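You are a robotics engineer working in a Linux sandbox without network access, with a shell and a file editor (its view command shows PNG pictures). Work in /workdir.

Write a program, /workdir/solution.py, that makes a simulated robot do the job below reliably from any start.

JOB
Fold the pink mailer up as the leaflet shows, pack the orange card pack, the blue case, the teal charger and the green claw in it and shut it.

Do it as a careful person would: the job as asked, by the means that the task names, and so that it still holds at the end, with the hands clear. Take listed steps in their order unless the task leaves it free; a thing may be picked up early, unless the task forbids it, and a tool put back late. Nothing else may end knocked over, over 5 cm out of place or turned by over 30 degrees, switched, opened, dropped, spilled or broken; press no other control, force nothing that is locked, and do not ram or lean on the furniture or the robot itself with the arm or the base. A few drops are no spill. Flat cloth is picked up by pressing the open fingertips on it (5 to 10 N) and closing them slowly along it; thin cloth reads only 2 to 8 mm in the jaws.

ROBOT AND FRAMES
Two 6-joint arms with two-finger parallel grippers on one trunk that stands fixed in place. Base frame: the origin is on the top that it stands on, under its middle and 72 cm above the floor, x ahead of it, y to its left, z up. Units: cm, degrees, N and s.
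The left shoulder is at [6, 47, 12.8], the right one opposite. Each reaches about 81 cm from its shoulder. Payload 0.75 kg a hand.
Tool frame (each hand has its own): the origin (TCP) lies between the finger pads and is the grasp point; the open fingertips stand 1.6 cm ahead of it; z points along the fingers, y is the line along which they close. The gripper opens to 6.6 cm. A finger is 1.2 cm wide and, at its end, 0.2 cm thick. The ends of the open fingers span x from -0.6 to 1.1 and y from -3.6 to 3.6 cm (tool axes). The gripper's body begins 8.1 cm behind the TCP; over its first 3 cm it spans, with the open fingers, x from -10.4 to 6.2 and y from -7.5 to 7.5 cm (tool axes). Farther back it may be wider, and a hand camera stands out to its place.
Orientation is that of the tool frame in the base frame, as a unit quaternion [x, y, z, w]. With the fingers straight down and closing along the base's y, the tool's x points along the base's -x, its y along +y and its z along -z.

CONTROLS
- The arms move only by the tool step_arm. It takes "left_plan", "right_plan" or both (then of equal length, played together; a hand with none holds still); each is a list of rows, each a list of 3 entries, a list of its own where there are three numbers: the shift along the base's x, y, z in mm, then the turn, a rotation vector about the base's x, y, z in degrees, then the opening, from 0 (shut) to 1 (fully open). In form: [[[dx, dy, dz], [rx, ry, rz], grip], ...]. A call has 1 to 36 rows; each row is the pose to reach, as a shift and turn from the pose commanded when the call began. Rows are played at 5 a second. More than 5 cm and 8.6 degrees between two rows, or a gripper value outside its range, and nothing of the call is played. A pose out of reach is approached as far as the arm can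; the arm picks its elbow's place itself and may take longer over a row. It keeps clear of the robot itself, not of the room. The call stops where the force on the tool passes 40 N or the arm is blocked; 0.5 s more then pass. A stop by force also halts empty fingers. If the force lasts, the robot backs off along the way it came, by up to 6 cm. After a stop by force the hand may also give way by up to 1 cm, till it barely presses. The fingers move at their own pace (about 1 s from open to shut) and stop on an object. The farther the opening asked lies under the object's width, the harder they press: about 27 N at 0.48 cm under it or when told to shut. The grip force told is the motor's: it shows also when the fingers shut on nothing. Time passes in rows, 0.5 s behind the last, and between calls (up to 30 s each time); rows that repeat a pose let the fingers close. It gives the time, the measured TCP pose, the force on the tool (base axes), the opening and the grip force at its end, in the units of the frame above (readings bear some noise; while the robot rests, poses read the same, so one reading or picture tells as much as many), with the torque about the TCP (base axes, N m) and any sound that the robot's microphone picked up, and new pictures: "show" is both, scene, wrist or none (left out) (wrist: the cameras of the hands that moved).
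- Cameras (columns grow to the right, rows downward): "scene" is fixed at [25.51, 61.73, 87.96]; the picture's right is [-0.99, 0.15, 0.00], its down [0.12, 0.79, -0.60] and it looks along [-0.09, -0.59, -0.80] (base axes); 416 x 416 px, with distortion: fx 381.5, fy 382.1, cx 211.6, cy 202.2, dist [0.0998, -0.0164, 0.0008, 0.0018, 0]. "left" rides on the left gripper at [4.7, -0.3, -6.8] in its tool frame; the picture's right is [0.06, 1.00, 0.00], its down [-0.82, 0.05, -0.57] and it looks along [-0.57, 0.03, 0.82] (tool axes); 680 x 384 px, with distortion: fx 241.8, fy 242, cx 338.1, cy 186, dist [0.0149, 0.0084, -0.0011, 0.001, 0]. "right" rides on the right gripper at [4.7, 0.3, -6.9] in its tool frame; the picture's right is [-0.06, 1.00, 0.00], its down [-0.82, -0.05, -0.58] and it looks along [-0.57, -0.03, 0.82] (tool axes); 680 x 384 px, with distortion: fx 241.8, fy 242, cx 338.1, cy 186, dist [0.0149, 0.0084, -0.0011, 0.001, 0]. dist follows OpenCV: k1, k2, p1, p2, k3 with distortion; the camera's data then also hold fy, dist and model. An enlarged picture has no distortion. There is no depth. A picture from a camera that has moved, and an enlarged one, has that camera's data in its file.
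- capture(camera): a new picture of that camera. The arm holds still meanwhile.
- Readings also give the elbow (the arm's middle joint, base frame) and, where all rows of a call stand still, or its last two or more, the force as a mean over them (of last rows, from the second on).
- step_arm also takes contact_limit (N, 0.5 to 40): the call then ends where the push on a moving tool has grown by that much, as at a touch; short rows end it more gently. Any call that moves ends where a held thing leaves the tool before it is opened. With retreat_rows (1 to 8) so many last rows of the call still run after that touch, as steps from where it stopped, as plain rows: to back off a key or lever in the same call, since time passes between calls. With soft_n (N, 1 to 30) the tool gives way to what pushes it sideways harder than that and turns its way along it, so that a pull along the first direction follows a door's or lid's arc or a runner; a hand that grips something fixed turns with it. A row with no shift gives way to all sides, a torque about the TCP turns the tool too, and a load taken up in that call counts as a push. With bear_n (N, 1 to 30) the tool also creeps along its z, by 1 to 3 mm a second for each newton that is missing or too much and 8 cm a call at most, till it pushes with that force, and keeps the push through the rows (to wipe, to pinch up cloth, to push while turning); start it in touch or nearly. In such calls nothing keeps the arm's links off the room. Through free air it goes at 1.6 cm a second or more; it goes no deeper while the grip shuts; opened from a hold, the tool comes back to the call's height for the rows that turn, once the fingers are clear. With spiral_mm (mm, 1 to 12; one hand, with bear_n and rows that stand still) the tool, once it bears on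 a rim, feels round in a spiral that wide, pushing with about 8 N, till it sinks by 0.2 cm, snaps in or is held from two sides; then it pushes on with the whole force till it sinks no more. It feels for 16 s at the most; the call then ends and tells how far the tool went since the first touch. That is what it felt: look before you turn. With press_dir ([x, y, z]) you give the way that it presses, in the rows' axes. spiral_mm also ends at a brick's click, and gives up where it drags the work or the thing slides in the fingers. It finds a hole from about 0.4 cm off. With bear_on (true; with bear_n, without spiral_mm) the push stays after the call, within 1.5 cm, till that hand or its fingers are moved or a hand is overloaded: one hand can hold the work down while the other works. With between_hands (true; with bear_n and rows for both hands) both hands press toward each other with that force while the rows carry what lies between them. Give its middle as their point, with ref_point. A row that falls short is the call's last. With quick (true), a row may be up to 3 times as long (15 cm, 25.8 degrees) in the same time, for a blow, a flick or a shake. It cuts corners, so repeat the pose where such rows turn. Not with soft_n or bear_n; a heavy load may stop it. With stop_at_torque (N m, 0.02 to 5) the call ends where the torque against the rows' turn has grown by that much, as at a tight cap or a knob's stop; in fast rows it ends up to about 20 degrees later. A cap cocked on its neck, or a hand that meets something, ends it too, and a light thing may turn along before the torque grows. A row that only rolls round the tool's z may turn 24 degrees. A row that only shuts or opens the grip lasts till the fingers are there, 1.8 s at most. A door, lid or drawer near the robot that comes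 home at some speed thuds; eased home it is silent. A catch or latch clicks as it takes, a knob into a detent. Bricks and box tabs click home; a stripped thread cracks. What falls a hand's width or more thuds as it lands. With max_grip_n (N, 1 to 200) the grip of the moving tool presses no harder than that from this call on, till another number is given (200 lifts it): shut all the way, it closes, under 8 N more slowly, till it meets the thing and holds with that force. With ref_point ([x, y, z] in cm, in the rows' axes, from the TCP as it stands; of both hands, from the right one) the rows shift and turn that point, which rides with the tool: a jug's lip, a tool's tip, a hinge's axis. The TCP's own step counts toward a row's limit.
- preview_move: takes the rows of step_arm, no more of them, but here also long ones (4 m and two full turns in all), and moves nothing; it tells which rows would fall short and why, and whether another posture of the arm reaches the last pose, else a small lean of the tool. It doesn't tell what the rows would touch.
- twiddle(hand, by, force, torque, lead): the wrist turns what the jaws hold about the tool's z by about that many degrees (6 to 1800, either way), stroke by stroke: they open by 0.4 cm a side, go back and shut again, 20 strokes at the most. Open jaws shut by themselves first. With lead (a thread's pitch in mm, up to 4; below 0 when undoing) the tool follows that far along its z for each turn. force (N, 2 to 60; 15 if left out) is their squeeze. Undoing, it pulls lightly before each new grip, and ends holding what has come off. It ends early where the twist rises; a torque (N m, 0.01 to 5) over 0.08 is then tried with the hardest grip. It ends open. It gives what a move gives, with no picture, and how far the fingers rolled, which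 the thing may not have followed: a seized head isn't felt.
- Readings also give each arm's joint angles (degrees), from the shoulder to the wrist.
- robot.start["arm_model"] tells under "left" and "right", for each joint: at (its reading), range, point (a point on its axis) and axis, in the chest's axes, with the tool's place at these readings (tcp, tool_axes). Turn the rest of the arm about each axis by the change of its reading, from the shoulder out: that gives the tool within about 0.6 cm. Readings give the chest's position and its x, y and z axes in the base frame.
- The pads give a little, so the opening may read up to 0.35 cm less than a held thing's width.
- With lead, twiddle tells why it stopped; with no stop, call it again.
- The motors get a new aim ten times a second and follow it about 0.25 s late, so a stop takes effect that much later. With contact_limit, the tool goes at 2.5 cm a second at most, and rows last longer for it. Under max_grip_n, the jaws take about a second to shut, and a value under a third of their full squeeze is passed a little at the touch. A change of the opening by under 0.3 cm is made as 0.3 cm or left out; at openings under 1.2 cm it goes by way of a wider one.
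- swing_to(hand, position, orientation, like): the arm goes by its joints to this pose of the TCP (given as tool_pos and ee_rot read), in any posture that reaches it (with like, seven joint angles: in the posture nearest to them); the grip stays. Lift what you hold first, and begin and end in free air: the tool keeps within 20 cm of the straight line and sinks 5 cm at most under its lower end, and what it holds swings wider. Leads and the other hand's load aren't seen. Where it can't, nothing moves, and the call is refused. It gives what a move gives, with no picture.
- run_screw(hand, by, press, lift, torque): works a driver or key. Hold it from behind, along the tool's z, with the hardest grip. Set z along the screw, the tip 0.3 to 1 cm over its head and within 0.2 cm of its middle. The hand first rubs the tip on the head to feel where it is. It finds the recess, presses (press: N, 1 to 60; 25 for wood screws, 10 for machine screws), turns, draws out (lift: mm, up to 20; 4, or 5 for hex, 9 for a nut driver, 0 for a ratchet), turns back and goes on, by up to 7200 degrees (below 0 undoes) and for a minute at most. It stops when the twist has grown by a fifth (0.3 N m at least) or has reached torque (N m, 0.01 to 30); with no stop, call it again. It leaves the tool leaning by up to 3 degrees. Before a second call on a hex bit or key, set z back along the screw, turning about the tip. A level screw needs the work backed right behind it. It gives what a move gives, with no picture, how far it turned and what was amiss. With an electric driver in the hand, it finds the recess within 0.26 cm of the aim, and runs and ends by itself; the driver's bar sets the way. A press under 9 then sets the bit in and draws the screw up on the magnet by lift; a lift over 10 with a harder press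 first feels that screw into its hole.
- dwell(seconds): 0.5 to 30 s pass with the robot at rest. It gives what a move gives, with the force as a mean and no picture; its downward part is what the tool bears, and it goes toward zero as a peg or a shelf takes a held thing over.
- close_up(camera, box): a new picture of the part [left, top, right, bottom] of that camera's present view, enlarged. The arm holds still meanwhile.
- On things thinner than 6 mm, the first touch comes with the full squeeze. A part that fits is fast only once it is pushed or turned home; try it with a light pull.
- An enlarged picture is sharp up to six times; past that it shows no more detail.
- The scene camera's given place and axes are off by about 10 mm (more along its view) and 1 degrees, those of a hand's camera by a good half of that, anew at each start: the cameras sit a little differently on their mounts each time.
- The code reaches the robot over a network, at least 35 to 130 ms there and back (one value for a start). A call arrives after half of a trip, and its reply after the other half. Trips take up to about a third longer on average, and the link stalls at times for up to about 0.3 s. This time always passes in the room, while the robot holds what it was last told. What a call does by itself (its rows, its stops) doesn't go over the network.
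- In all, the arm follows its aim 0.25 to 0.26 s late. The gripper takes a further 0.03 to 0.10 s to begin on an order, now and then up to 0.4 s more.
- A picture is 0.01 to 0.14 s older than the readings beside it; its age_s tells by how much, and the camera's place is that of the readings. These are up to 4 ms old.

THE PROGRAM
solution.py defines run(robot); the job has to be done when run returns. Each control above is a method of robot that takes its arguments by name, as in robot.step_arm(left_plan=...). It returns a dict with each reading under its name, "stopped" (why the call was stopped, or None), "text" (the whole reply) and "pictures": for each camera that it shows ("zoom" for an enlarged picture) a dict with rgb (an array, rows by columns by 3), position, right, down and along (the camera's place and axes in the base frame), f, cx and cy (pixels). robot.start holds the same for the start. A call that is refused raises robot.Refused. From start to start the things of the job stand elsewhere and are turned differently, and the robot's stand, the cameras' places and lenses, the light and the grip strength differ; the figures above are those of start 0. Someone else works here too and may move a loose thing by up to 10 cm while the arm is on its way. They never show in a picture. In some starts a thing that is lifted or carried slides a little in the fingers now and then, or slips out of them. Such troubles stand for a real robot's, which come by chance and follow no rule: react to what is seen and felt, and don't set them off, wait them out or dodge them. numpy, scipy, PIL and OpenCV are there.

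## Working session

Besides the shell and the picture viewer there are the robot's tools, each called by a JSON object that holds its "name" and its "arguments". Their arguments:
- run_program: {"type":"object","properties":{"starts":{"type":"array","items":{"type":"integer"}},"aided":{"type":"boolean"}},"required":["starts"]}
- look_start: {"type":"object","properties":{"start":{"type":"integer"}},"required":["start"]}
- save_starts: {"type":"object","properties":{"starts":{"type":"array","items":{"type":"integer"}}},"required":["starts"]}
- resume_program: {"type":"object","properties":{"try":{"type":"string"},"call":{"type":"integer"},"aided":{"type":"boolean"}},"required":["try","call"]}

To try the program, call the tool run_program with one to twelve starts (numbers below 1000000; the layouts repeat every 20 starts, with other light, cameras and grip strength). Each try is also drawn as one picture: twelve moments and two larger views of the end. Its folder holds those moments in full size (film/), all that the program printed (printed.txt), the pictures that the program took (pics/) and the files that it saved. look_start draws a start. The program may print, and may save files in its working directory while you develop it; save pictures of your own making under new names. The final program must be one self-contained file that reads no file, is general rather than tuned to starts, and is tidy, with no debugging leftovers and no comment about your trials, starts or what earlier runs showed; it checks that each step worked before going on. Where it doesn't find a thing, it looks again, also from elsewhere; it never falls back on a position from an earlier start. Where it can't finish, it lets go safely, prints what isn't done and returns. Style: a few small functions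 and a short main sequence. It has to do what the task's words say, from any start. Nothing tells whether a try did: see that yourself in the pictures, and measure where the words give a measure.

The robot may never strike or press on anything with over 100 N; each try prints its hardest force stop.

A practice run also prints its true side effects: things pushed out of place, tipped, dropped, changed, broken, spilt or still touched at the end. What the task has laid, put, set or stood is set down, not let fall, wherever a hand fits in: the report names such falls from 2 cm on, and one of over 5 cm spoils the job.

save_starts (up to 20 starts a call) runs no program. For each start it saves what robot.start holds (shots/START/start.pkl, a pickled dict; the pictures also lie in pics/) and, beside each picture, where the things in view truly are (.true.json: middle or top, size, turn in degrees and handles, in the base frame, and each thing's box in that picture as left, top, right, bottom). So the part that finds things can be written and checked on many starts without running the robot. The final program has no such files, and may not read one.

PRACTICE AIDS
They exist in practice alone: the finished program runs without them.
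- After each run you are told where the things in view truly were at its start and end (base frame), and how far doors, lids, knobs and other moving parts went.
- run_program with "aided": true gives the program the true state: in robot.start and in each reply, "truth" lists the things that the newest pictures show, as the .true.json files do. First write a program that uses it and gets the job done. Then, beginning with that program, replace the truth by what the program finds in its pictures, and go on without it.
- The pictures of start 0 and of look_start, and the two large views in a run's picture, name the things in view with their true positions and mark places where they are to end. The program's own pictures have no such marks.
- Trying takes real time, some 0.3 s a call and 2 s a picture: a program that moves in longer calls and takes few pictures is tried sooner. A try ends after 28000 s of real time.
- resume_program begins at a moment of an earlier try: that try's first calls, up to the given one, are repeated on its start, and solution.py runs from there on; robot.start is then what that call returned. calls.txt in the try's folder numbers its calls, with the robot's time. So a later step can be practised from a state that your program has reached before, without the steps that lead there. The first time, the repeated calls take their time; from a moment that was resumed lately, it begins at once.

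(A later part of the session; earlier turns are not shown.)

```bash
cd /workdir; cat src/a_model.py src/b_arms.py
```

```text
"""Fold the pink mailer, pack the four things in it and shut it.

Lengths are in cm and forces in N. Joint angles are in radians, all other angles in degrees.
"""
from collections import namedtuple
from contextlib import suppress
from itertools import groupby, product

import cv2
import numpy as np
from scipy.optimize import least_squares
from scipy.spatial.distance import cdist
from scipy.spatial.transform import Rotation


class Failed(Exception):
    """A step did not work."""


# ---------------------------------------------------------------- geometry

X, Y, Z = np.eye(3)


def unit(v):
    v = np.asarray(v, float)
    return v / (np.linalg.norm(v, axis=-1, keepdims=True) + 1e-12)


def turn(vector):
    """Rotation matrix of a rotation vector in degrees."""
    vector = np.asarray(vector, float)
    return Rotation.from_rotvec(vector.reshape(-1, 3), degrees=True).as_matrix().reshape(vector.shape + (3,))


def turn_of(R):
    return Rotation.from_matrix(R).as_rotvec(degrees=True)


def bearing_of(v):
    return np.degrees(np.arctan2(v[1], v[0]))


def sin(degrees):
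    return np.sin(np.radians(degrees))


def cos(degrees):
    return np.cos(np.radians(degrees))


# ---------------------------------------------------------------- the arms

HANDS = LEFT, RIGHT = 'left', 'right'
OTHER = {LEFT: RIGHT, RIGHT: LEFT}
SHOULDER = {LEFT: np.array([6, 47, 12.8]), RIGHT: np.array([6, -47, 12.8])}
UPPER_ARM, CRANK, FOREARM, WRIST = 30.59, np.radians(11.22), 30.0, 19.98
LINKS = np.array([0 * Z, UPPER_ARM * (np.sin(CRANK) * X + np.cos(CRANK) * Z), FOREARM * Z, 0 * Z, WRIST * Z, 0 * Z])
AXES = np.array([Z, Y, Y, Z, Y, Z])
TIP = np.array([0.3, 0, 1.6])       # midway between the fingertips, in the tool frame
OPEN = 6.6
FLIPS = 1, -1                       # the hand works the same when it is rolled by half a turn
# The joints keep to these angles: inside their range, off a folded elbow and off a straight wrist.
LOWEST, HIGHEST = np.radians([[-150, -95, 30, -170, 10, -170], [150, 66, 155, 170, 121, 170]])

# Balls (x, y, z, radius; from TIP) that cover one shut finger, and the rest of the hand.
FINGER = np.array([[0, .1, -.4, .4], [0, .5, -2, 1.1], [-.2, 1, -4, 1.7], [-.4, 1.5, -6.5, 2.4]])
PALM = np.array([[-.2, y, -10.2, 2] for y in (-6, -3, 0, 3, 6)]
                + [[4.3, 0, -9.5, 2], [-5, 0, -13, 3], [-8.2, 0, -12.8, 3.2], [0, 0, -14, 3.4], [0, 0, -18, 3.4], [0, 0, -21.6, 3.6]])

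# Where a hand is to be: its TIP, the tool's axes (columns), the opening, the force it pushes with,
# how far it moves in one row on the way there, the seconds it stays, and how hard it may squeeze.
CREEP, SLOW, STEADY, BRISK = .2, .5, 1.2, 2
Pose = namedtuple('Pose', 'tip R gap force step pause squeeze', defaults=[0 * Z, STEADY, 0, 200])


def pointing(bearing, tilt, roll=0):
    """Tool axes, tilted from straight down toward the bearing. At roll 0 the fingertips are level, at 90 one is above the other."""
    return turn(bearing * Z) @ turn((180 - tilt) * Y) @ turn(roll * Z)


def chain(hand, q):
    """The points and axes of the six joints (the last point is the TCP), and the tool's axes."""
    R, p, points, axes = np.eye(3), SHOULDER[hand] + 0 * q[..., :3], [], []
    for i in range(6):
        R = R @ turn(np.degrees(q[..., i, None]) * AXES[i])
        points.append(p)
        axes.append(R @ AXES[i])
        p = p + R @ LINKS[i]
    return np.stack(points, -2), np.stack(axes, -2), R


def tip_of(hand, q):
    points, _, R = chain(hand, q)
    return points[..., 5, :] + R @ TIP, R


def joints_for(hand, tip, R):
    """Joint angles with the elbow up; out of reach the arm is stretched."""
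    wrist = tip - R @ (TIP + WRIST * Z) - SHOULDER[hand]
    bend = np.arccos(np.clip(((wrist ** 2).sum(-1) - UPPER_ARM ** 2 - FOREARM ** 2) / (2 * UPPER_ARM * FOREARM), -1, 1))
    lean = (np.arctan2(np.hypot(wrist[..., 0], wrist[..., 1]), wrist[..., 2])
            - np.arctan2(FOREARM * np.sin(bend), UPPER_ARM + FOREARM * np.cos(bend)))
    swing = np.arctan2(wrist[..., 1], wrist[..., 0])
    M = turn(-np.degrees(lean + bend)[..., None] * Y) @ turn(-np.degrees(swing)[..., None] * Z) @ R
    return np.stack([swing, lean - CRANK, bend + CRANK, np.arctan2(M[..., 1, 2], M[..., 0, 2]),
                     np.arccos(np.clip(M[..., 2, 2], -1, 1)), np.arctan2(M[..., 2, 1], -M[..., 2, 0])], -1)


def leeway(q):
    """Degrees left to the nearest joint limit."""
    return np.degrees(np.minimum(q - LOWEST, HIGHEST - q)).min(-1)


def hand_balls(tip, R, gap):
    """Balls that cover a hand (or one in each of several poses): eight for the fingers, then the rest."""
    finger = FINGER + [0, gap / 2, 0, 0]
    local = np.vstack([finger, finger * [1, -1, 1, 1], PALM])
    centres = tip[..., None, :] + local[:, :3] @ R.swapaxes(-1, -2)
    return np.concatenate([centres, local[:, 3:] + 0 * centres[..., :1]], -1)


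def arm_balls(hand, q, gap):
    """Like hand_balls for the postures q, followed by balls for the forearm and the upper arm."""
    points, _, R = chain(hand, q)
    share = np.linspace(0, 1, 7)[1:, None]
    centres = np.concatenate([points[..., [a], :] * (1 - share) + points[..., [b], :] * share for a, b in ((4, 2), (2, 1))], -2)
    links = np.concatenate([centres, 3.6 + 0 * centres[..., :1]], -1)
    return np.concatenate([hand_balls(points[..., 5, :] + R @ TIP, R, gap), links], -2)


def distance(balls, others):
    """The least distance of each ball from any of the others."""
    flat = balls.reshape(-1, 4)
    return ((cdist(flat[:, :3], others[:, :3]) - others[:, 3]).min(1) - flat[:, 3]).reshape(balls.shape[:-1])


def as_balls(points, radius):
    return np.c_[points, np.full(len(points), radius)]


POLE = np.array([[0, 0, 1, 5.2], [0, 0, 5, 4.8], [0, 0, 9, 3.2]] + [[0, 0, z, 2] for z in range(12, 60, 2)])
BASES = {hand: np.array([[x, y, 0, 10], [x, y, 10, 6.5], [x - 12, y, 2, 6]]) for hand, (x, y, _) in SHOULDER.items()}


# ---------------------------------------------------------------- the mailer
# Its frame lies under the middle of its floor, with y toward the lid. Parts on the side +x end in '+'.

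CARD = 0.3
WALL_Y, LID_Y, TUCK_Y = 6.66, 12.96, 25.94
EAR_X, OUTER_X, TOP_X, INNER_X, END_X, WING_X, WING_END = 10.5, 10.84, 17.13, 17.81, 23.83, 9.7, 15.03
SIDE = {1: '+', -1: '-'}

# The panel it hangs on, a point of that crease, the way from there into the panel, its outline on the flat blank.
Panel = namedtuple('Panel', 'parent crease outward outline')


def blank_panels():
    def both_sides(half):
        return half + [(-x, y) for x, y in half[::-1]]

    def side(outline, s, t=1):
        return [(s * x, t * y) for x, y in outline][::s * t]

    def band(half):
        return [(x, -y) for x, y in half] + half[::-1]

    ear = [(EAR_X, 6.99), (16.33, 6.99), (16.69, 7.38), (16.69, 11.13), (14.17, 12.5), (EAR_X, 12.77)]
    inner = band([(INNER_X, 6.38), (END_X, 6.06), (END_X, 4.7), (24.08, 4.5), (24.08, 2.5), (END_X, 2.3)])
    wing = [(WING_X, 13.27), (10.68, 13.46), (12.17, 14.33), (13.6, 16.06), (WING_END, 18.62), (WING_END, 23.3), (WING_X, 25.28)]
    panels = {'floor': (None, 0, Z, both_sides([(OUTER_X, -WALL_Y), (OUTER_X, WALL_Y)])),
              'front': ('floor', WALL_Y, -Y, both_sides([(.4, -11.95), (.9, -12.35), (1.1, -LID_Y), (EAR_X, -LID_Y), (EAR_X, -WALL_Y)])),
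              'back': ('floor', WALL_Y, Y, both_sides([(EAR_X, WALL_Y), (EAR_X, LID_Y)])),
              'lid': ('back', LID_Y, Y, both_sides([(WING_X, LID_Y), (WING_X, TUCK_Y)])),
              'tuck': ('lid', TUCK_Y, Y, both_sides([(9.19, TUCK_Y), (9.19, 29.7), (8.55, 30.98), (7.3, 31.6)]))}
    for s, n in SIDE.items():
        panels.update({'outer' + n: ('floor', OUTER_X, s * X, side(band([(OUTER_X, 6.78), (TOP_X, 6.78)]), s)),
                       'top' + n: ('outer' + n, TOP_X, s * X, side(band([(TOP_X, 6.38), (INNER_X, 6.38)]), s)),
                       'inner' + n: ('top' + n, INNER_X, s * X, side(inner, s)),
                       'front ear' + n: ('front', EAR_X, s * X, side(ear, s, -1)),
                       'back ear' + n: ('back', EAR_X, s * X, side(ear, s)),
                       'wing' + n: ('lid', WING_X, s * X, side(wing, s))})
    return {name: Panel(parent, at * way + CARD / 2 * Z, way, np.float32(outline))
            for name, (parent, at, way, outline) in panels.items()}


PANELS = blank_panels()
SLOTS = [np.float32([(s * 10.145 + a * .225, t * 3.51 + b * 1.36) for a, b in ((-1, -1), (-1, 1), (1, 1), (1, -1))])
         for s in SIDE for t in SIDE]
CHART = np.zeros((800, 800), np.uint8)          # the panels' numbers from 1, on a grid of 1 mm
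for number, panel in enumerate(PANELS.values(), 1):
    cv2.fillPoly(CHART, [np.int32(np.round(panel.outline * 10 + 400))], number)


def panel_at(flat):
    """Index of the panel at points of the flat blank, or -1."""
    cell = np.clip(np.round(flat[..., :2] * 10 + 400), 0, 799).astype(int)
    return CHART[cell[..., 1], cell[..., 0]].astype(int) - 1


def along(outline, step):
    """Points along an outline, and its outward normals there."""
    points, normals = [], []
    for a, b in zip(outline, np.roll(outline, -1, 0)):
        count = int(np.linalg.norm(b - a) / step)
        points += [[*(a + (b - a) * (i + .5) / count), 0] for i in range(count)]
        normals += [unit([b[1] - a[1], a[0] - b[0], 0])] * count
    return np.array(points), np.array(normals)


def panel_edges():
    """Points on the panels' edges, their outward normals, their panels and the panels creased to them (-1 at a cut)."""
    found, names = [], list(PANELS)
    for index, outline in list(enumerate(p.outline for p in PANELS.values())) + [(0, slot) for slot in SLOTS]:
        points, normals = along(outline, .4)
        beyond = [b if b >= 0 and (names[index] == PANELS[names[b]].parent or names[b] == PANELS[names[index]].parent) else -1
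                  for b in panel_at(points + .14 * normals)]
        found.append(np.c_[points + CARD / 2 * Z, normals, np.full(len(points), index), beyond])
    found = np.vstack(found)
    return found[:, :3], found[:, 3:6], *found[:, 6:].T.astype(int)


EDGE, EDGE_NORMAL, EDGE_PANEL, EDGE_BEYOND = panel_edges()
RIM = np.flatnonzero(EDGE_BEYOND < 0)[::3]
FACE = np.array([[x, y, CARD / 2] for x in np.arange(-23.25, 24, 1.5) for y in np.arange(-12, 32, 1.5)])
FACE = FACE[panel_at(FACE) >= 0]
FACE_PANEL = panel_at(FACE)


def flat_box(x, y, yaw):
    """The mailer's state: its place on the table and the angle of each crease."""
    return dict(dict.fromkeys(list(PANELS)[1:], 0.), x=x, y=y, yaw=yaw)


def frames(box):
    """For each panel, the turn and shift from the flat blank to the base frame."""
    found = {'floor': (turn(box['yaw'] * Z), np.array([box['x'], box['y'], 0.]))}
    folds = turn([np.cross(p.outward, Z) * box[name] for name, p in PANELS.items() if p.parent])
    for (name, panel), fold in zip(list(PANELS.items())[1:], folds):
        R, shift = found[panel.parent]
        found[name] = R @ fold, R @ (panel.crease - fold @ panel.crease) + shift
    return tuple(map(np.array, zip(*found.values())))


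def frame_of(box, name):
    return tuple(part[list(PANELS).index(name)] for part in frames(box))


def placed(frame, points, panels):
    return np.einsum('nij,nj->ni', frame[0][panels], points) + frame[1][panels]


def box_balls(box):
    frame = frames(box)
    return as_balls(np.vstack([placed(frame, FACE, FACE_PANEL), placed(frame, EDGE[RIM], EDGE_PANEL[RIM])]), CARD / 2)


# ---------------------------------------------------------------- moving

# Per joint: the sag under gravity (rad per N m), the lag that friction leaves, and the stiffness (N m per rad).
SAG = np.radians([0, .16, .11, .55, .35, 0])
LAG, LAG_PER_LOAD = np.radians([[.18, .55, .48, .25, .28, .22], [0, .07, 0, 0, 0, 0]])
STIFFNESS = np.array([160, 265, 227, 60, 60, 30.])
PARKED = {LEFT: np.radians([0, -22, 108, 0, 88, 0]), RIGHT: np.radians([0, -22, 108, 0, 88, 0])}

Posture = namedtuple('Posture', 'q gap force', defaults=[0 * Z])


class Arms:
    """Moves the hands to true poses, making up for the joints' offsets, sag and friction."""

    def __init__(self, robot):
        self.robot = robot
        self.offset = {hand: np.zeros(6) for hand in HANDS}     # true angles minus read ones
        self.heading = {hand: np.zeros(6) for hand in HANDS}    # the way that each joint last moved
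        self.reading, self.aim, self.sent = robot.start, {}, {}
        self.clicks, self.last_moved = 0, LEFT
        self.anchor()

    def anchor(self):
        """Rows count from the commanded pose, which is not told at the start or after a stop: command a known one."""
        for hand in HANDS:
            position, R = self.read_pose(hand)
            with suppress(self.robot.Refused):
                self.reading = self.robot.swing_to(hand=hand, position=(position + Z).tolist(), orientation=list(self.reading[hand + '_ee_rot']),
                                                   like=list(self.reading[hand + '_joint angles']))
            self.sent[hand] = position + Z, R
            self.aim[hand] = Posture(self.read(hand) + self.offset[hand], self.reading[hand + '_finger_gap'])

    def back_off(self):
        """Let go of whatever the hands hold and draw them back, the working hand first."""
        for hand in self.last_moved, OTHER[self.last_moved]:
            tip, R, gap, *_ = self.pose(hand)
            if gap > .08 and self.reading[hand + '_grasp_force'] > 3:
                gap = min(gap + 2, OPEN)
            away = tip + 7 * unit(.5 * Z - R[:, 2]) * (tip[2] < 15 or gap < OPEN - .2)
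            for pose in Pose(tip, R, gap), Pose(away, R, gap, step=SLOW):
                with suppress(Failed):
                    self.follow(hand, [pose] * 2)
        self.anchor()

    def read_pose(self, hand):
        return np.array(self.reading[hand + '_tool_pos']), Rotation.from_quat(self.reading[hand + '_ee_rot']).as_matrix()

    def read(self, hand):
        position, R = self.read_pose(hand)
        return joints_for(hand, position + R @ TIP, R)

    def pose(self, hand):
        """Where the hand truly is."""
        return Pose(*tip_of(hand, self.read(hand) + self.offset[hand]), self.reading[hand + '_finger_gap'])

    def aimed(self, hand):
        return Pose(*tip_of(hand, self.aim[hand].q), *self.aim[hand][1:])

    def balls(self, hand):
        return arm_balls(hand, *self.aim[hand][:2])

    def set_offset(self, hand, offset):
        self.aim[hand] = self.aim[hand]._replace(q=self.aim[hand].q + offset - self.offset[hand])
        self.offset[hand] = offset

    def command(self, hand, posture):
        """The pose to ask for so that the arm comes to this posture next."""
        points, axes, R = chain(hand, posture.q)
        weights = (8.8, points[2], 2), (5.9, points[4], 4), (8.8, (points[4] + points[5]) / 2, 6)
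        gravity = sum(-weight / 100 * np.cross(axes, at - points)[:, 2] * (np.arange(6) < joints) for weight, at, joints in weights)
        push = np.cross(axes, points[5] + R @ TIP - points) @ posture.force / 100 / STIFFNESS
        self.heading[hand] = np.clip(self.heading[hand] + (posture.q - self.aim[hand].q + push / 2) / np.radians(.12), -1, 1)
        self.aim[hand] = posture
        points, _, R = chain(hand, posture.q - self.offset[hand] - SAG * gravity + push
                             + self.heading[hand] * (LAG + LAG_PER_LOAD * abs(gravity)))
        return points[5], R

    def play(self, tracks, **options):
        """Go through equally long lists of postures, five a second."""
        rows, last, self.last_moved = [], {hand: self.sent[hand] for hand in tracks}, list(tracks)[0]
        for postures in zip(*tracks.values()):
            now = {hand: self.command(hand, posture) for hand, posture in zip(tracks, postures)}
            steps = {hand: (now[hand][0] - last[hand][0], turn_of(now[hand][1] @ last[hand][1].T)) for hand in tracks}
            count = 1 + int(max(max(np.linalg.norm(s) / 4.9, np.linalg.norm(t) / 8.5) for s, t in steps.values()))
            rows += [{hand: (last[hand][0] + s * share, turn(t * share) @ last[hand][1], self.aim[hand].gap)
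                      for hand, (s, t) in steps.items()} for share in np.arange(1, count + 1) / count]
            last = now
        for first in range(0, len(rows), 36):
            part = rows[first:first + 36]
            self.reading = self.robot.step_arm(**options, **{hand + '_plan': [
                [(10 * (p - self.sent[hand][0])).tolist(), turn_of(R @ self.sent[hand][1].T).tolist(), float(np.clip(gap / OPEN, 0, 1))]
                for p, R, gap in (row[hand] for row in part)] for hand in tracks})
            self.sent.update({hand: part[-1][hand][:2] for hand in tracks})
            self.clicks += str(self.reading.get('heard')).count('click')
            if self.reading['stopped'] or 'out of reach' in self.reading['text']:
                for hand in HANDS:
                    self.aim[hand] = Posture(self.read(hand) + self.offset[hand], self.aim[hand].gap)
                    self.heading[hand] = np.zeros(6)
                    self.sent[hand] = self.command(hand, self.aim[hand])
                raise Failed(self.reading['stopped'] or 'a pose is out of reach')

    def move(self, paths, **options):
        """Go straight from pose to pose. The hands reach their nth poses together."""
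        tracks, last = {hand: [] for hand in paths}, {hand: self.aimed(hand) for hand in paths}
        for poses in zip(*paths.values()):
            now = dict(zip(paths, poses))
            turns = {hand: turn_of(now[hand].R @ last[hand].R.T) for hand in paths}
            count = 1 + int(max(max(np.linalg.norm(now[hand].tip - last[hand].tip) / now[hand].step, np.linalg.norm(turns[hand]) / 7,
                                    abs(now[hand].gap - last[hand].gap) / 1.3) for hand in paths))
            for hand in paths:
                a, b = last[hand], now[hand]
                for share in np.arange(1, count + 1) / count:
                    q = joints_for(hand, a.tip + (b.tip - a.tip) * share, turn(turns[hand] * share) @ a.R)
                    tracks[hand].append(Posture(q, a.gap + (b.gap - a.gap) * share, a.force + (b.force - a.force) * share))
            last = now
        self.play(tracks, **options)

    def insist(self, hand, pose):
        """Stay for the pose's pause and push as hard as it takes to get there, up to the pose's force."""
        points, axes, _ = chain(hand, self.aim[hand].q)
        way, push = unit(pose.force), np.linalg.norm(self.aim[hand].force)
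        give = ((np.cross(axes, pose.tip - points) @ way) ** 2 / STIFFNESS).sum() / 100 + 1e-6
        for _ in range(pose.pause):
            self.move({hand: [pose._replace(force=push * way)] * 2})
            push = np.clip(push + .8 * (pose.tip - self.pose(hand).tip) @ way / give, 0, np.linalg.norm(pose.force))

    def follow(self, hand, path):
        for (pause, squeeze), poses in groupby(path, lambda pose: (pose.pause, pose.squeeze)):
            if pause:
                self.insist(hand, next(poses))
            else:
                self.move({hand: list(poses)}, max_grip_n=squeeze)

    def route(self, hand, goal, gap, obstacles, load):
        """Postures that lead to the goal through free air, by way of one posture between where that is needed."""
        def line(a, b):
            points = tip_of(hand, np.linspace(a, b, 9))[0]
            length = np.linalg.norm(np.diff(points, axis=0), axis=1).sum()
            return np.linspace(a, b, 2 + int(max(length / 4, np.degrees(np.linalg.norm(b - a)) / 8)))[1:]

        def room(track):
            balls = arm_balls(hand, track, max(gap, self.aim[hand].gap))
            if load:
                tip, R = tip_of(hand, track)
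                balls = np.hstack([balls] + [as_balls(tip + x * R[..., 0], 2)[:, None] for x in (-4, 0, 4)])
            return np.minimum(distance(balls, obstacles), balls[..., 2] - balls[..., 3]).min(-1)

        start, random = self.aim[hand].q, np.random.default_rng(0)
        ends = room(np.array([start, goal])) - .3
        for spread in np.linspace(0, 1, 150) ** .7:
            between = (start + goal) / 2 + spread * np.radians(random.normal([0, -25, 0, 0, 15, 0], [25, 20, 20, 25, 25, 20]))
            between = np.clip(between, LOWEST, HIGHEST)
            track = np.vstack([line(start, between), line(between, goal)]) if spread else line(start, goal)
            rows = np.arange(len(track))
            if (room(track) >= np.minimum(2.5, np.minimum(ends[0] + .4 * rows, ends[1] + .4 * rows[::-1]))).all():
                return [Posture(q, gap) for q in track]
        raise Failed(f'no free way for the {hand} arm')
```

```bash
cd /workdir; cat src/c_see.py src/d_cell.py
```

```text
# ---------------------------------------------------------------- seeing

class View:
    """A picture and its camera. A hand's camera also has the arm's read angles and its place in the tool frame."""

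    def __init__(self, picture, camera, arms):
        self.rgb, self.camera = np.float32(picture['rgb']), camera
        self.focal = np.array([picture['f'], picture.get('fy', picture['f'])])
        self.centre = np.array([picture['cx'], picture['cy']])
        self.dist = np.array(picture.get('dist', np.zeros(5)), float)
        axes = Rotation.from_matrix(np.transpose([picture['right'], picture['down'], picture['along']])).as_matrix()
        self.told = self.place = np.array(picture['position'], float), axes
        if camera in HANDS:
            position, R = arms.read_pose(camera)
            self.q, self.gap = arms.read(camera), arms.reading[camera + '_finger_gap']
            self.told = (self.place[0] - position) @ R, R.T @ axes
        smooth = cv2.GaussianBlur(self.rgb, (0, 0), 1)
        red, green, blue = cv2.split(smooth)
        self.hsv = cv2.split(cv2.cvtColor(smooth, cv2.COLOR_RGB2HSV))
        self.pink = red - green + np.minimum(blue - green, 0)
        self.slope = np.dstack(np.gradient(self.pink)[::-1])
        self.is_pink = cv2.blur(self.pink, (3, 3)) > .16 * cv2.blur(red, (3, 3)) + 2
        self.is_bare = np.float32((self.pink < .06 * red) & (green > .6 * np.percentile(green, 80)))        # light, so no arm hides it
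        self.contrast = np.median(self.pink[self.is_pink]) if self.is_pink.any() else 40

    def true_place(self, mount, offset=None):
        """The camera's place, given the error of its mount (shift and turn) and its arm's joint offsets."""
        position, axes = self.told[0] + mount[:3], turn(mount[3:]) @ self.told[1]
        if self.camera not in HANDS:
            return position, axes
        points, _, R = chain(self.camera, self.q + offset)
        return points[5] + R @ position, R @ axes

    def pixels(self, points, place=None):
        position, axes = place or self.place
        local = (points - position) @ axes
        x, y = np.moveaxis(local[..., :2] / np.maximum(local[..., 2:], 1e-3), -1, 0)
        k1, k2, p1, p2, k3 = self.dist
        r = np.minimum(x * x + y * y, 4)
        scale = 1 + r * (k1 + r * (k2 + r * k3)) + 2 * np.clip(p1 * y + p2 * x, -.1, .1)
        return np.stack([x * scale + p2 * r, y * scale + p1 * r], -1) * self.focal + self.centre

    def scale(self, point):
        """Pixels per cm at a point."""
        return self.focal[0] / max((point - self.place[0]) @ self.place[1][:, 2], .4 * np.linalg.norm(point - self.place[0]))

    def shows(self, pixels):
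        return ((pixels > 2) & (pixels < np.array(self.pink.shape[::-1]) - 3)).all(-1)


def sample(image, pixels):
    return cv2.remap(np.float32(image), np.float32(np.clip(pixels, -9, 9999)), None, cv2.INTER_LINEAR)


def table_grid(low, high, step, height=0.):
    x, y = np.meshgrid(np.arange(low[0], high[0], step), np.arange(low[1], high[1], step))
    return np.dstack([x, y, 0 * x + height])


def best_match(score, grid, shape, size, yaws):
    """Place (x, y, yaw) and worth of the best match on a map of the table; shape weighs points in its own frame."""
    step = grid[0, 1, 0] - grid[0, 0, 0]
    half = int(size / step)
    patch = table_grid([-half] * 2, [half + 1] * 2, 1) * step
    padded, found = np.float32(np.pad(score, half)), []
    for yaw in yaws:
        weights = np.float32(shape(patch @ turn(yaw * Z)))
        _, worth, _, (column, row) = cv2.minMaxLoc(cv2.matchTemplate(padded, weights, cv2.TM_CCORR))
        found.append((worth / weights[weights > 0].sum(), *grid[row, column, :2], yaw))
    return max(found)[1:], max(found)[0]


def spot_blank(views):
    """The rough place of the flat blank, or None."""
    grid = table_grid((-25, -70), (70, 70), 1.)
    pink = np.max([sample(view.is_pink, view.pixels(grid)) for view in views], 0)
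    place, worth = best_match(pink, grid, lambda points: np.where(panel_at(points) >= 0, 1, -.5), 34, range(0, 360, 3))
    return flat_box(*place) if worth > .35 else None


def hidden(frame, points, eye):
    """Which points have a panel between them and the eye."""
    R, shift = frame
    start = np.einsum('pji,pnj->pni', R, points - shift[:, None])
    way = unit(np.einsum('pji,pj->pi', R, eye - shift)[:, None] - start)
    reach = (CARD / 2 - start[..., 2]) / (way[..., 2] + 1e-9)
    hit = panel_at(start + way * reach[..., None]) == np.arange(len(R))[:, None]
    return (hit & (reach > .1) & (reach < np.linalg.norm(points - eye, axis=1))).any(0)


def edges_in(view, frame, place, which=slice(None)):
    """The edges that the view should show: points of the blank, their panels, pixels and outward normals.
    A crease shows where the panel beyond it is turned out of sight."""
    edge, outward, panels, beyond = EDGE[which], EDGE_NORMAL[which], EDGE_PANEL[which], EDGE_BEYOND[which]
    facing = (unit(place[0] - placed(frame, edge, panels)) * frame[0][panels, :, 2]).sum(1)
    flat = edge + CARD / 2 * (np.sign(facing)[:, None] * Z + (beyond >= 0)[:, None] * .6 * outward)
    points = placed(frame, flat, panels)
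    pixels = view.pixels(points, place)
    ahead = view.pixels(placed(frame, flat + .05 * np.cross(Z, outward), panels), place) - pixels
    normals = unit(ahead[:, ::-1] * [-1, 1]) * np.sign(facing)[:, None]
    turned = ((view.pixels(placed(frame, edge + 3 * outward, beyond), place) - pixels) * normals).sum(1) < 0
    seen = view.shows(pixels) & (abs(facing) > .1) & ((beyond < 0) | turned)
    seen[seen] = ~hidden(frame, points[seen], place[0])
    return flat[seen], panels[seen], pixels[seen], normals[seen]


def edge_strength(view, pixels, normals, shifts):
    """How steeply the pink falls off along each normal, at these shifts; about 1 at a clean edge."""
    slope = sample(view.slope, pixels[:, None] + normals[:, None] * shifts[:, None]) / (.27 * view.contrast)
    return -(slope * normals[:, None]).sum(-1) - abs((slope * (normals[:, ::-1] * [-1, 1])[:, None]).sum(-1))


def match_edges(view, frame, place, reach):
    """Like edges_in, but only edges that the picture shows within reach (pixels), at the pixels where it does."""
    flat, panels, pixels, normals = edges_in(view, frame, place)
    if len(flat):
        shifts = np.arange(-reach, reach + .1, .5)
        strength = edge_strength(view, pixels, normals, shifts)
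        rows, best = np.arange(len(flat)), (strength * (1 - .3 * (shifts / reach) ** 2))[:, 1:-1].argmax(1) + 1
        before, peak, after = (strength[rows, best + i] for i in (-1, 0, 1))
        shift = shifts[best] + .5 * np.clip((after - before) / np.maximum(2 * (2 * peak - before - after), 1e-6), -1, 1)
        return tuple(a[peak > .3] for a in (flat, panels, pixels + normals * shift[:, None], normals))
    return flat, panels, pixels, normals


def misfit(view, frame, place, matches):
    flat, panels, pixels, normals = matches
    return ((view.pixels(placed(frame, flat, panels), place) - pixels) * normals).sum(1)


def solve(errors, x, prior, scale):
    """Least squares that shrugs off errors far beyond scale and keeps x near 0 by prior; also the Hessian."""
    base = errors(x)
    J = np.transpose([(errors(x + 1e-3 * step) - base) / 1e-3 for step in np.eye(len(x))])
    new = x
    for _ in range(6):
        weighted = J.T / (1 + ((base + J @ (new - x)) / scale) ** 2)
        hessian = weighted @ J + np.diag((scale / prior) ** 2)
        new = np.linalg.solve(hessian, weighted @ (J @ x - base))
    return new, hessian


def locate_camera(view, box):
    """The camera's place as the blank shows it (in the blank's frame) and the weights of that fix, or None."""
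    def place(x):
        return view.place[0] + x[:3], turn(x[3:]) @ view.place[1]

    frame, x = frames(box), np.zeros(6)
    for reach in 44, 36, 28, 20, 14, 10, 7, 5, 4, 3, 3:
        matches = match_edges(view, frame, place(x), reach)
        x, hessian = solve(lambda x: misfit(view, frame, place(x), matches), x, np.repeat([.8, 3], 3), reach / 6)
    good = (abs(misfit(view, frame, place(x), matches)) < .7).sum()
    if good < max(60, .3 * len(edges_in(view, frame, place(x))[0])):
        return None
    (position, axes), R, shift = place(x), frame[0][0], frame[1][0]
    spread = np.linalg.inv(hessian) + np.diag(np.repeat([.03, .06], 3) ** 2)
    return (position - shift) @ R, R.T @ axes, np.linalg.cholesky(np.linalg.inv(spread)).T


def calibration_from(fixes, box):
    """The blank's place, the joints' offsets and the mounts' errors that explain the cameras' places best."""
    def unpack(x):
        return (flat_box(*(x[:3] + [box['x'], box['y'], box['yaw']])), dict(zip(HANDS, np.radians([x[3:9], x[9:15]]))),
                dict(zip((*HANDS, 'scene'), x[15:].reshape(3, 6))))

    def errors(x):
        blank, offsets, mounts = unpack(x)
        R, found = turn(blank['yaw'] * Z), []
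        for view, (position, axes, weights) in fixes:
            place = view.true_place(mounts[view.camera], offsets.get(view.camera))
            found.append(weights @ np.r_[R @ position + [blank['x'], blank['y'], 0] - place[0], turn_of(R @ axes @ place[1].T)])
        return np.concatenate(found)

    prior = np.r_[9, 9, 9, [2, 1, 1, 4, 3, 4] * 2, [.6, .6, .6, .6, .6, .4] * 2, 1.5, 1.5, 1.5, 1, 1, 1]
    x = np.zeros(len(prior))
    for scale in 30, 10, 4, 2, 2:
        x, _ = solve(errors, x, prior * scale, scale)
    return unpack(x)


def carried_by(*names):
    """For each panel, whether it turns with one of these creases."""
    def carried(name):
        return name in names or name is not None and carried(PANELS[name].parent)

    return np.array([carried(name) for name in PANELS])


def support(views, box, panels):
    """How well the views bear out these panels of the mailer: edges that show count for it, card that is missing against it."""
    frame, total = frames(box), 0
    faces = placed(frame, FACE, FACE_PANEL)[panels[FACE_PANEL]]
    for view in views:
        total -= 2 * sample(view.is_bare, view.pixels(faces)[None]).sum()
        _, _, pixels, normals = edges_in(view, frame, view.place, panels[EDGE_PANEL])
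        if len(pixels):
            strength = edge_strength(view, pixels, normals, np.linspace(-.25, .25, 7) * view.scale(faces[0]))
            total += (np.clip(2 * strength.max(1), 0, 1) - .3).sum()
    return total


def refine(views, box, names, reaches):
    """Fit the mailer's place and these creases to edges within shrinking reaches. Each camera may be turned a little."""
    def unpack(x):
        state = {**box, **{key: box[key] + change for key, change in zip(keys, x)}}
        return state, [(view.place[0], view.place[1] @ turn([*tilt, 0])) for view, tilt in zip(views, x[len(keys):].reshape(-1, 2))]

    def errors(x):
        state, places = unpack(x)
        frame = frames(state)
        return np.concatenate([misfit(view, frame, place, found) / scale for view, place, found, scale in zip(views, places, matches, scales)])

    keys, scales = ['x', 'y', 'yaw', *names], [view.scale([box['x'], box['y'], 3]) for view in views]
    prior = np.r_[3, 3, 9, [.7] * len(names), [.02] * 2 * len(views)]
    x = np.zeros(len(prior))
    for reach in reaches:
        state, places = unpack(x)
        matches = [match_edges(view, frames(state), place, max(2.5, reach * scale)) for view, place, scale in zip(views, places, scales)]
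        x, _ = solve(errors, x, prior, reach / 5)
    return unpack(x)[0]


def rough_place(views, box):
    """The nearby place at which the mailer covers the most pink."""
    places = np.array(list(product(np.arange(-10.5, 11, 1.5), np.arange(-10.5, 11, 1.5), range(-36, 37, 6)))) + [box['x'], box['y'], box['yaw']]
    own = placed(frames(dict(box, x=0, y=0, yaw=0)), FACE, FACE_PANEL)[::3]
    points = own @ turn(places[:, 2:] * Z).swapaxes(1, 2) + places[:, None] * [1, 1, 0]
    cover = sum(sample(1. * view.is_pink - view.is_bare, view.pixels(points)).sum(1) for view in views)
    return {**box, **dict(zip(('x', 'y', 'yaw'), places[cover.argmax()]))}


def scan(views, box, name):
    """Try a crease (or all three of a side) at all angles; it keeps the expected one unless another is clearly better."""
    panels, whole = carried_by(name), carried_by('floor')
    radius = ((EDGE - PANELS[name].crease) @ PANELS[name].outward)[panels[EDGE_PANEL]].max()
    states = [{**box, name: angle} for angle in np.arange(-20, 125, 25 / radius)]
    if name.startswith('outer'):
        states = [{**box, name: angle, 'top' + name[-1]: bend, 'inner' + name[-1]: bend} for angle in range(0, 91, 5) for bend in range(0, 91, 3)]
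    states = sorted(states, key=lambda state: support(views, state, panels))[-12:]
    best = max(states, key=lambda state: support(views, state, whole))
    return best if support(views, best, whole) > support(views, box, whole) + 8 else box


def see_mailer(views, box, moved, loose):
    """The mailer's state, given the expected one, the creases that have been worked and those that can move at all."""
    states = [refine(views, start, [], (2.5, 1.8, 1.2, .8, .5)) for start in (box, rough_place(views, box))]
    box = max(states, key=lambda state: support(views, state, carried_by('floor')))
    for name in moved:
        box = scan(views, box, name)
    return refine(views, box, loose, (1.2, .8, .6, .4, .4))


# ---------------------------------------------------------------- the workplace

BEHIND = as_balls([[min(0, .55 * y - 12), y, z] for y in range(-33, 28, 3) for z in range(0, 31, 3)], 3)    # the leaflet's ground
LENS_TO_TIP, SIGHT = np.array([-4.4, 0, 8.4]), unit([-.33, 0, 1])     # in the tool frame; the sight passes the fingers


class Cell:
    """The robot with what it knows of the things on the table."""

    def __init__(self, robot):
        self.robot, self.arms = robot, Arms(robot)
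        self.mounts = {camera: np.zeros(6) for camera in (*HANDS, 'scene')}
        self.scene = View(robot.start['pictures']['scene'], 'scene', self.arms)
        self.box = None
        self.unsure, self.locked, self.packed = [], [], []      # creases being worked, creases that are fast, things in the mailer
        self.setbacks = 0                                       # failed attempts at the present step
        self.furniture = np.vstack([POLE, BEHIND])
        self.board = self.edge = None

    def set_board(self, x, y, yaw):
        """The board lies square to the table's edge, and the table reaches past everything that stands on it."""
        self.board, middle, R = np.array([x, y, yaw]), np.array([x, y, 0]), turn(yaw * Z)
        plate = as_balls(table_grid((-15, -7), (15.1, 7.1), 1).reshape(-1, 3) @ R.T + middle - .3 * Z, 1)
        load = as_balls(table_grid((-12, -3), (12.1, 3.1), 2).reshape(-1, 3) @ R.T + middle + 1.7 * Z, 2.5)
        self.furniture = np.vstack([POLE, BEHIND, plate, load])
        outward = R[:, 0] * np.sign(R[0, 0])
        self.edge = outward, (np.vstack([plate[:, :3], *SHOULDER.values()]) @ outward).max() + 5

    def inland(self, points):
        """How far the points lie from the table's edge."""
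        return self.edge[1] - points @ self.edge[0]

    def corrected(self, view):
        view.place = view.true_place(self.mounts[view.camera], self.arms.offset.get(view.camera))
        return view

    def picture(self, camera):
        return self.corrected(View(self.robot.capture(camera=camera)['pictures'][camera], camera, self.arms))

    def close_up(self, points):
        """An enlarged picture of these points from the scene camera."""
        size = len(self.scene.pink)
        pixels = np.clip(self.corrected(self.scene).pixels(points), 0, size)
        side = int(np.clip(np.ptp(pixels, axis=0).max() + 16, size / 6, size))
        left, top = np.clip((pixels.min(0) + pixels.max(0) - side) / 2, 0, size - side).astype(int).tolist()
        reply = self.robot.close_up(camera='scene', box=[left, top, left + side, top + side])
        return self.corrected(View(reply['pictures']['zoom'], 'scene', self.arms))

    def obstacles(self, hand):
        return np.vstack([self.furniture, self.arms.balls(OTHER[hand])] + ([box_balls(self.box)] if self.box else []))

    def swing(self, hand, q, gap=OPEN, load=False):
        self.arms.play({hand: self.arms.route(hand, q, gap, self.obstacles(hand), load)})

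    def travel(self, hand, pose, load=False):
        self.swing(hand, joints_for(hand, pose.tip, pose.R), pose.gap, load)

    def park(self, *hands):
        for hand in hands:
            if abs(self.arms.aim[hand].q - PARKED[hand]).max() > .15:
                self.swing(hand, PARKED[hand])


def watch(cell, hand, target, reach=32, attempt=0):
    """Turn the hand's camera on the target from the arm's own side, and from elsewhere with each attempt."""
    toward = bearing_of(target - SHOULDER[hand])
    sides = np.roll([0, 35, -35], -attempt)
    R = np.array([pointing(toward + side, tilt) for side in sides for tilt in (18, 8, -4)])
    q = joints_for(hand, target + R @ (LENS_TO_TIP - reach * SIGHT), R)
    ease, q = leeway(q), np.clip(q, LOWEST, HIGHEST)
    room = distance(arm_balls(hand, q, OPEN), cell.obstacles(hand)).min(1)
    best = (np.minimum(room, 4) + np.clip(ease, -10, 4) / 10).argmax()
    if room[best] < 2.5:
        cell.park(hand)
    elif abs(q[best] - cell.arms.aim[hand].q).max() > .08:
        cell.swing(hand, q[best])


def viewpoints(cell, hand, target, count):
    """Postures, as unlike each other as may be, from which the hand's camera looks at the target."""
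    random = np.random.default_rng(1)
    R = turn(random.normal(0, 28, (1500, 3)) * [1, 1, 0]) @ turn(random.uniform(-180, 180, (1500, 1)) * Z) @ turn(180 * Y)
    eye = target + random.normal(0, 5, (1500, 3)) * [1, 1, 0] - R @ SIGHT * random.uniform(22, 32, (1500, 1))
    tip = eye + R @ LENS_TO_TIP
    q = joints_for(hand, tip, R)
    q = q[(leeway(q) > 12) & (abs(q[:, 3]) < 1.5) & (abs(q[:, 5]) < 2.3) & (tip[:, 2] > 11) & (R[:, 2, 2] < -.6)]
    balls = arm_balls(hand, q, OPEN)
    q = q[(distance(balls, cell.obstacles(hand)).min(1) > 6) & (balls[:, :19, 0].min(1) > 8) & (balls[..., 2].min(1) > 10)]
    if len(q) < count:
        raise Failed(f'the {hand} hand cannot get a view of the mailer')
    chosen = [abs(q[:, 3:] - [0, 1, 0]).sum(1).argmin()]
    while len(chosen) < count:
        chosen.append(cdist(q * [2, 2, 2, 1, 1.5, .8], q[chosen] * [2, 2, 2, 1, 1.5, .8]).min(1).argmax())
    return sorted(q[chosen], key=lambda angles: angles[5])


def calibrate(cell):
    """Use the flat blank as a target to find the joints' offsets and the cameras' true places."""
    blank = box_balls(cell.box)[:, :3]
    middle = np.array([cell.box['x'], cell.box['y'], 0])
    views = [cell.close_up(blank)]
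    for hand in HANDS:
        for q in viewpoints(cell, hand, middle, 9):
            cell.swing(hand, q)
            cell.arms.reading = cell.robot.dwell(seconds=.5)
            views.append(cell.picture(hand))
        cell.park(hand)
    for _ in range(2):
        fixes = [(view, fix) for view in views if (fix := locate_camera(cell.corrected(view), cell.box))]
        cell.box, offsets, cell.mounts = calibration_from(fixes, cell.box)
        for hand in HANDS:
            cell.arms.set_offset(hand, offsets[hand])
    return views


def survey(cell):
    """Find the blank, calibrate on it and find the board."""
    cell.park(RIGHT, LEFT)
    views = [cell.picture('scene')]
    for hand, y in (RIGHT, -22), (LEFT, 0), (RIGHT, -5):
        if spot_blank(views):
            break
        watch(cell, hand, np.array([22, y, 0]))
        views.append(cell.picture(hand))
        cell.park(hand)
    cell.box = spot_blank(views)
    if not cell.box:
        raise Failed('the mailer is nowhere to be seen')
    views = [cell.corrected(view) for view in views + calibrate(cell)]
    for target in (35, 12, 0), (20, 28, 0), (40, -5, 0), None:
        if board := spot_board(views):
            return cell.set_board(*board)
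        if target:
            watch(cell, LEFT, np.array(target))
            views.append(cell.picture(LEFT))
    raise Failed('the board is nowhere to be seen')


def outline_points(box, margin):
    points = box_balls(box)[:, :3]
    return np.vstack([points + margin * way for way in (X, Y, -X, -Y)])


def look(cell):
    """Bring the mailer's state up to date from all three cameras."""
    middle = np.array([cell.box['x'], cell.box['y'], 3])
    worked = placed(frames(cell.box), FACE, FACE_PANEL)[carried_by(*cell.unsure or ['floor'])[FACE_PANEL]].mean(0)
    for attempt in range(3):
        for hand in sorted(HANDS, key=lambda hand: cell.arms.aimed(hand).tip[2]):
            with suppress(Failed):
                watch(cell, hand, (middle + worked) / 2, attempt=attempt)
        views = [cell.close_up(outline_points(cell.box, 4 + 5 * attempt)), *map(cell.picture, HANDS)]
        cell.box = see_mailer(views, cell.box, cell.unsure, [name for name in list(PANELS)[1:] if name not in cell.locked])
        if support(views, cell.box, carried_by('floor')) > 120:
            cell.unsure = []
            return
    raise Failed('the mailer cannot be made out')


def glance(cell):
    """Check with the scene camera that the mailer has stayed in its place."""
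    views, whole = [cell.close_up(outline_points(cell.box, 4))], carried_by('floor')
    seen = see_mailer(views, cell.box, [], [])
    shift = abs(box_balls(seen) - box_balls(cell.box)).max()
    if shift > .6 and support(views, seen, whole) > max(support(views, cell.box, whole), 0) + 30:
        cell.box = seen
        if shift > 3:
            raise Failed('the mailer has moved')
```

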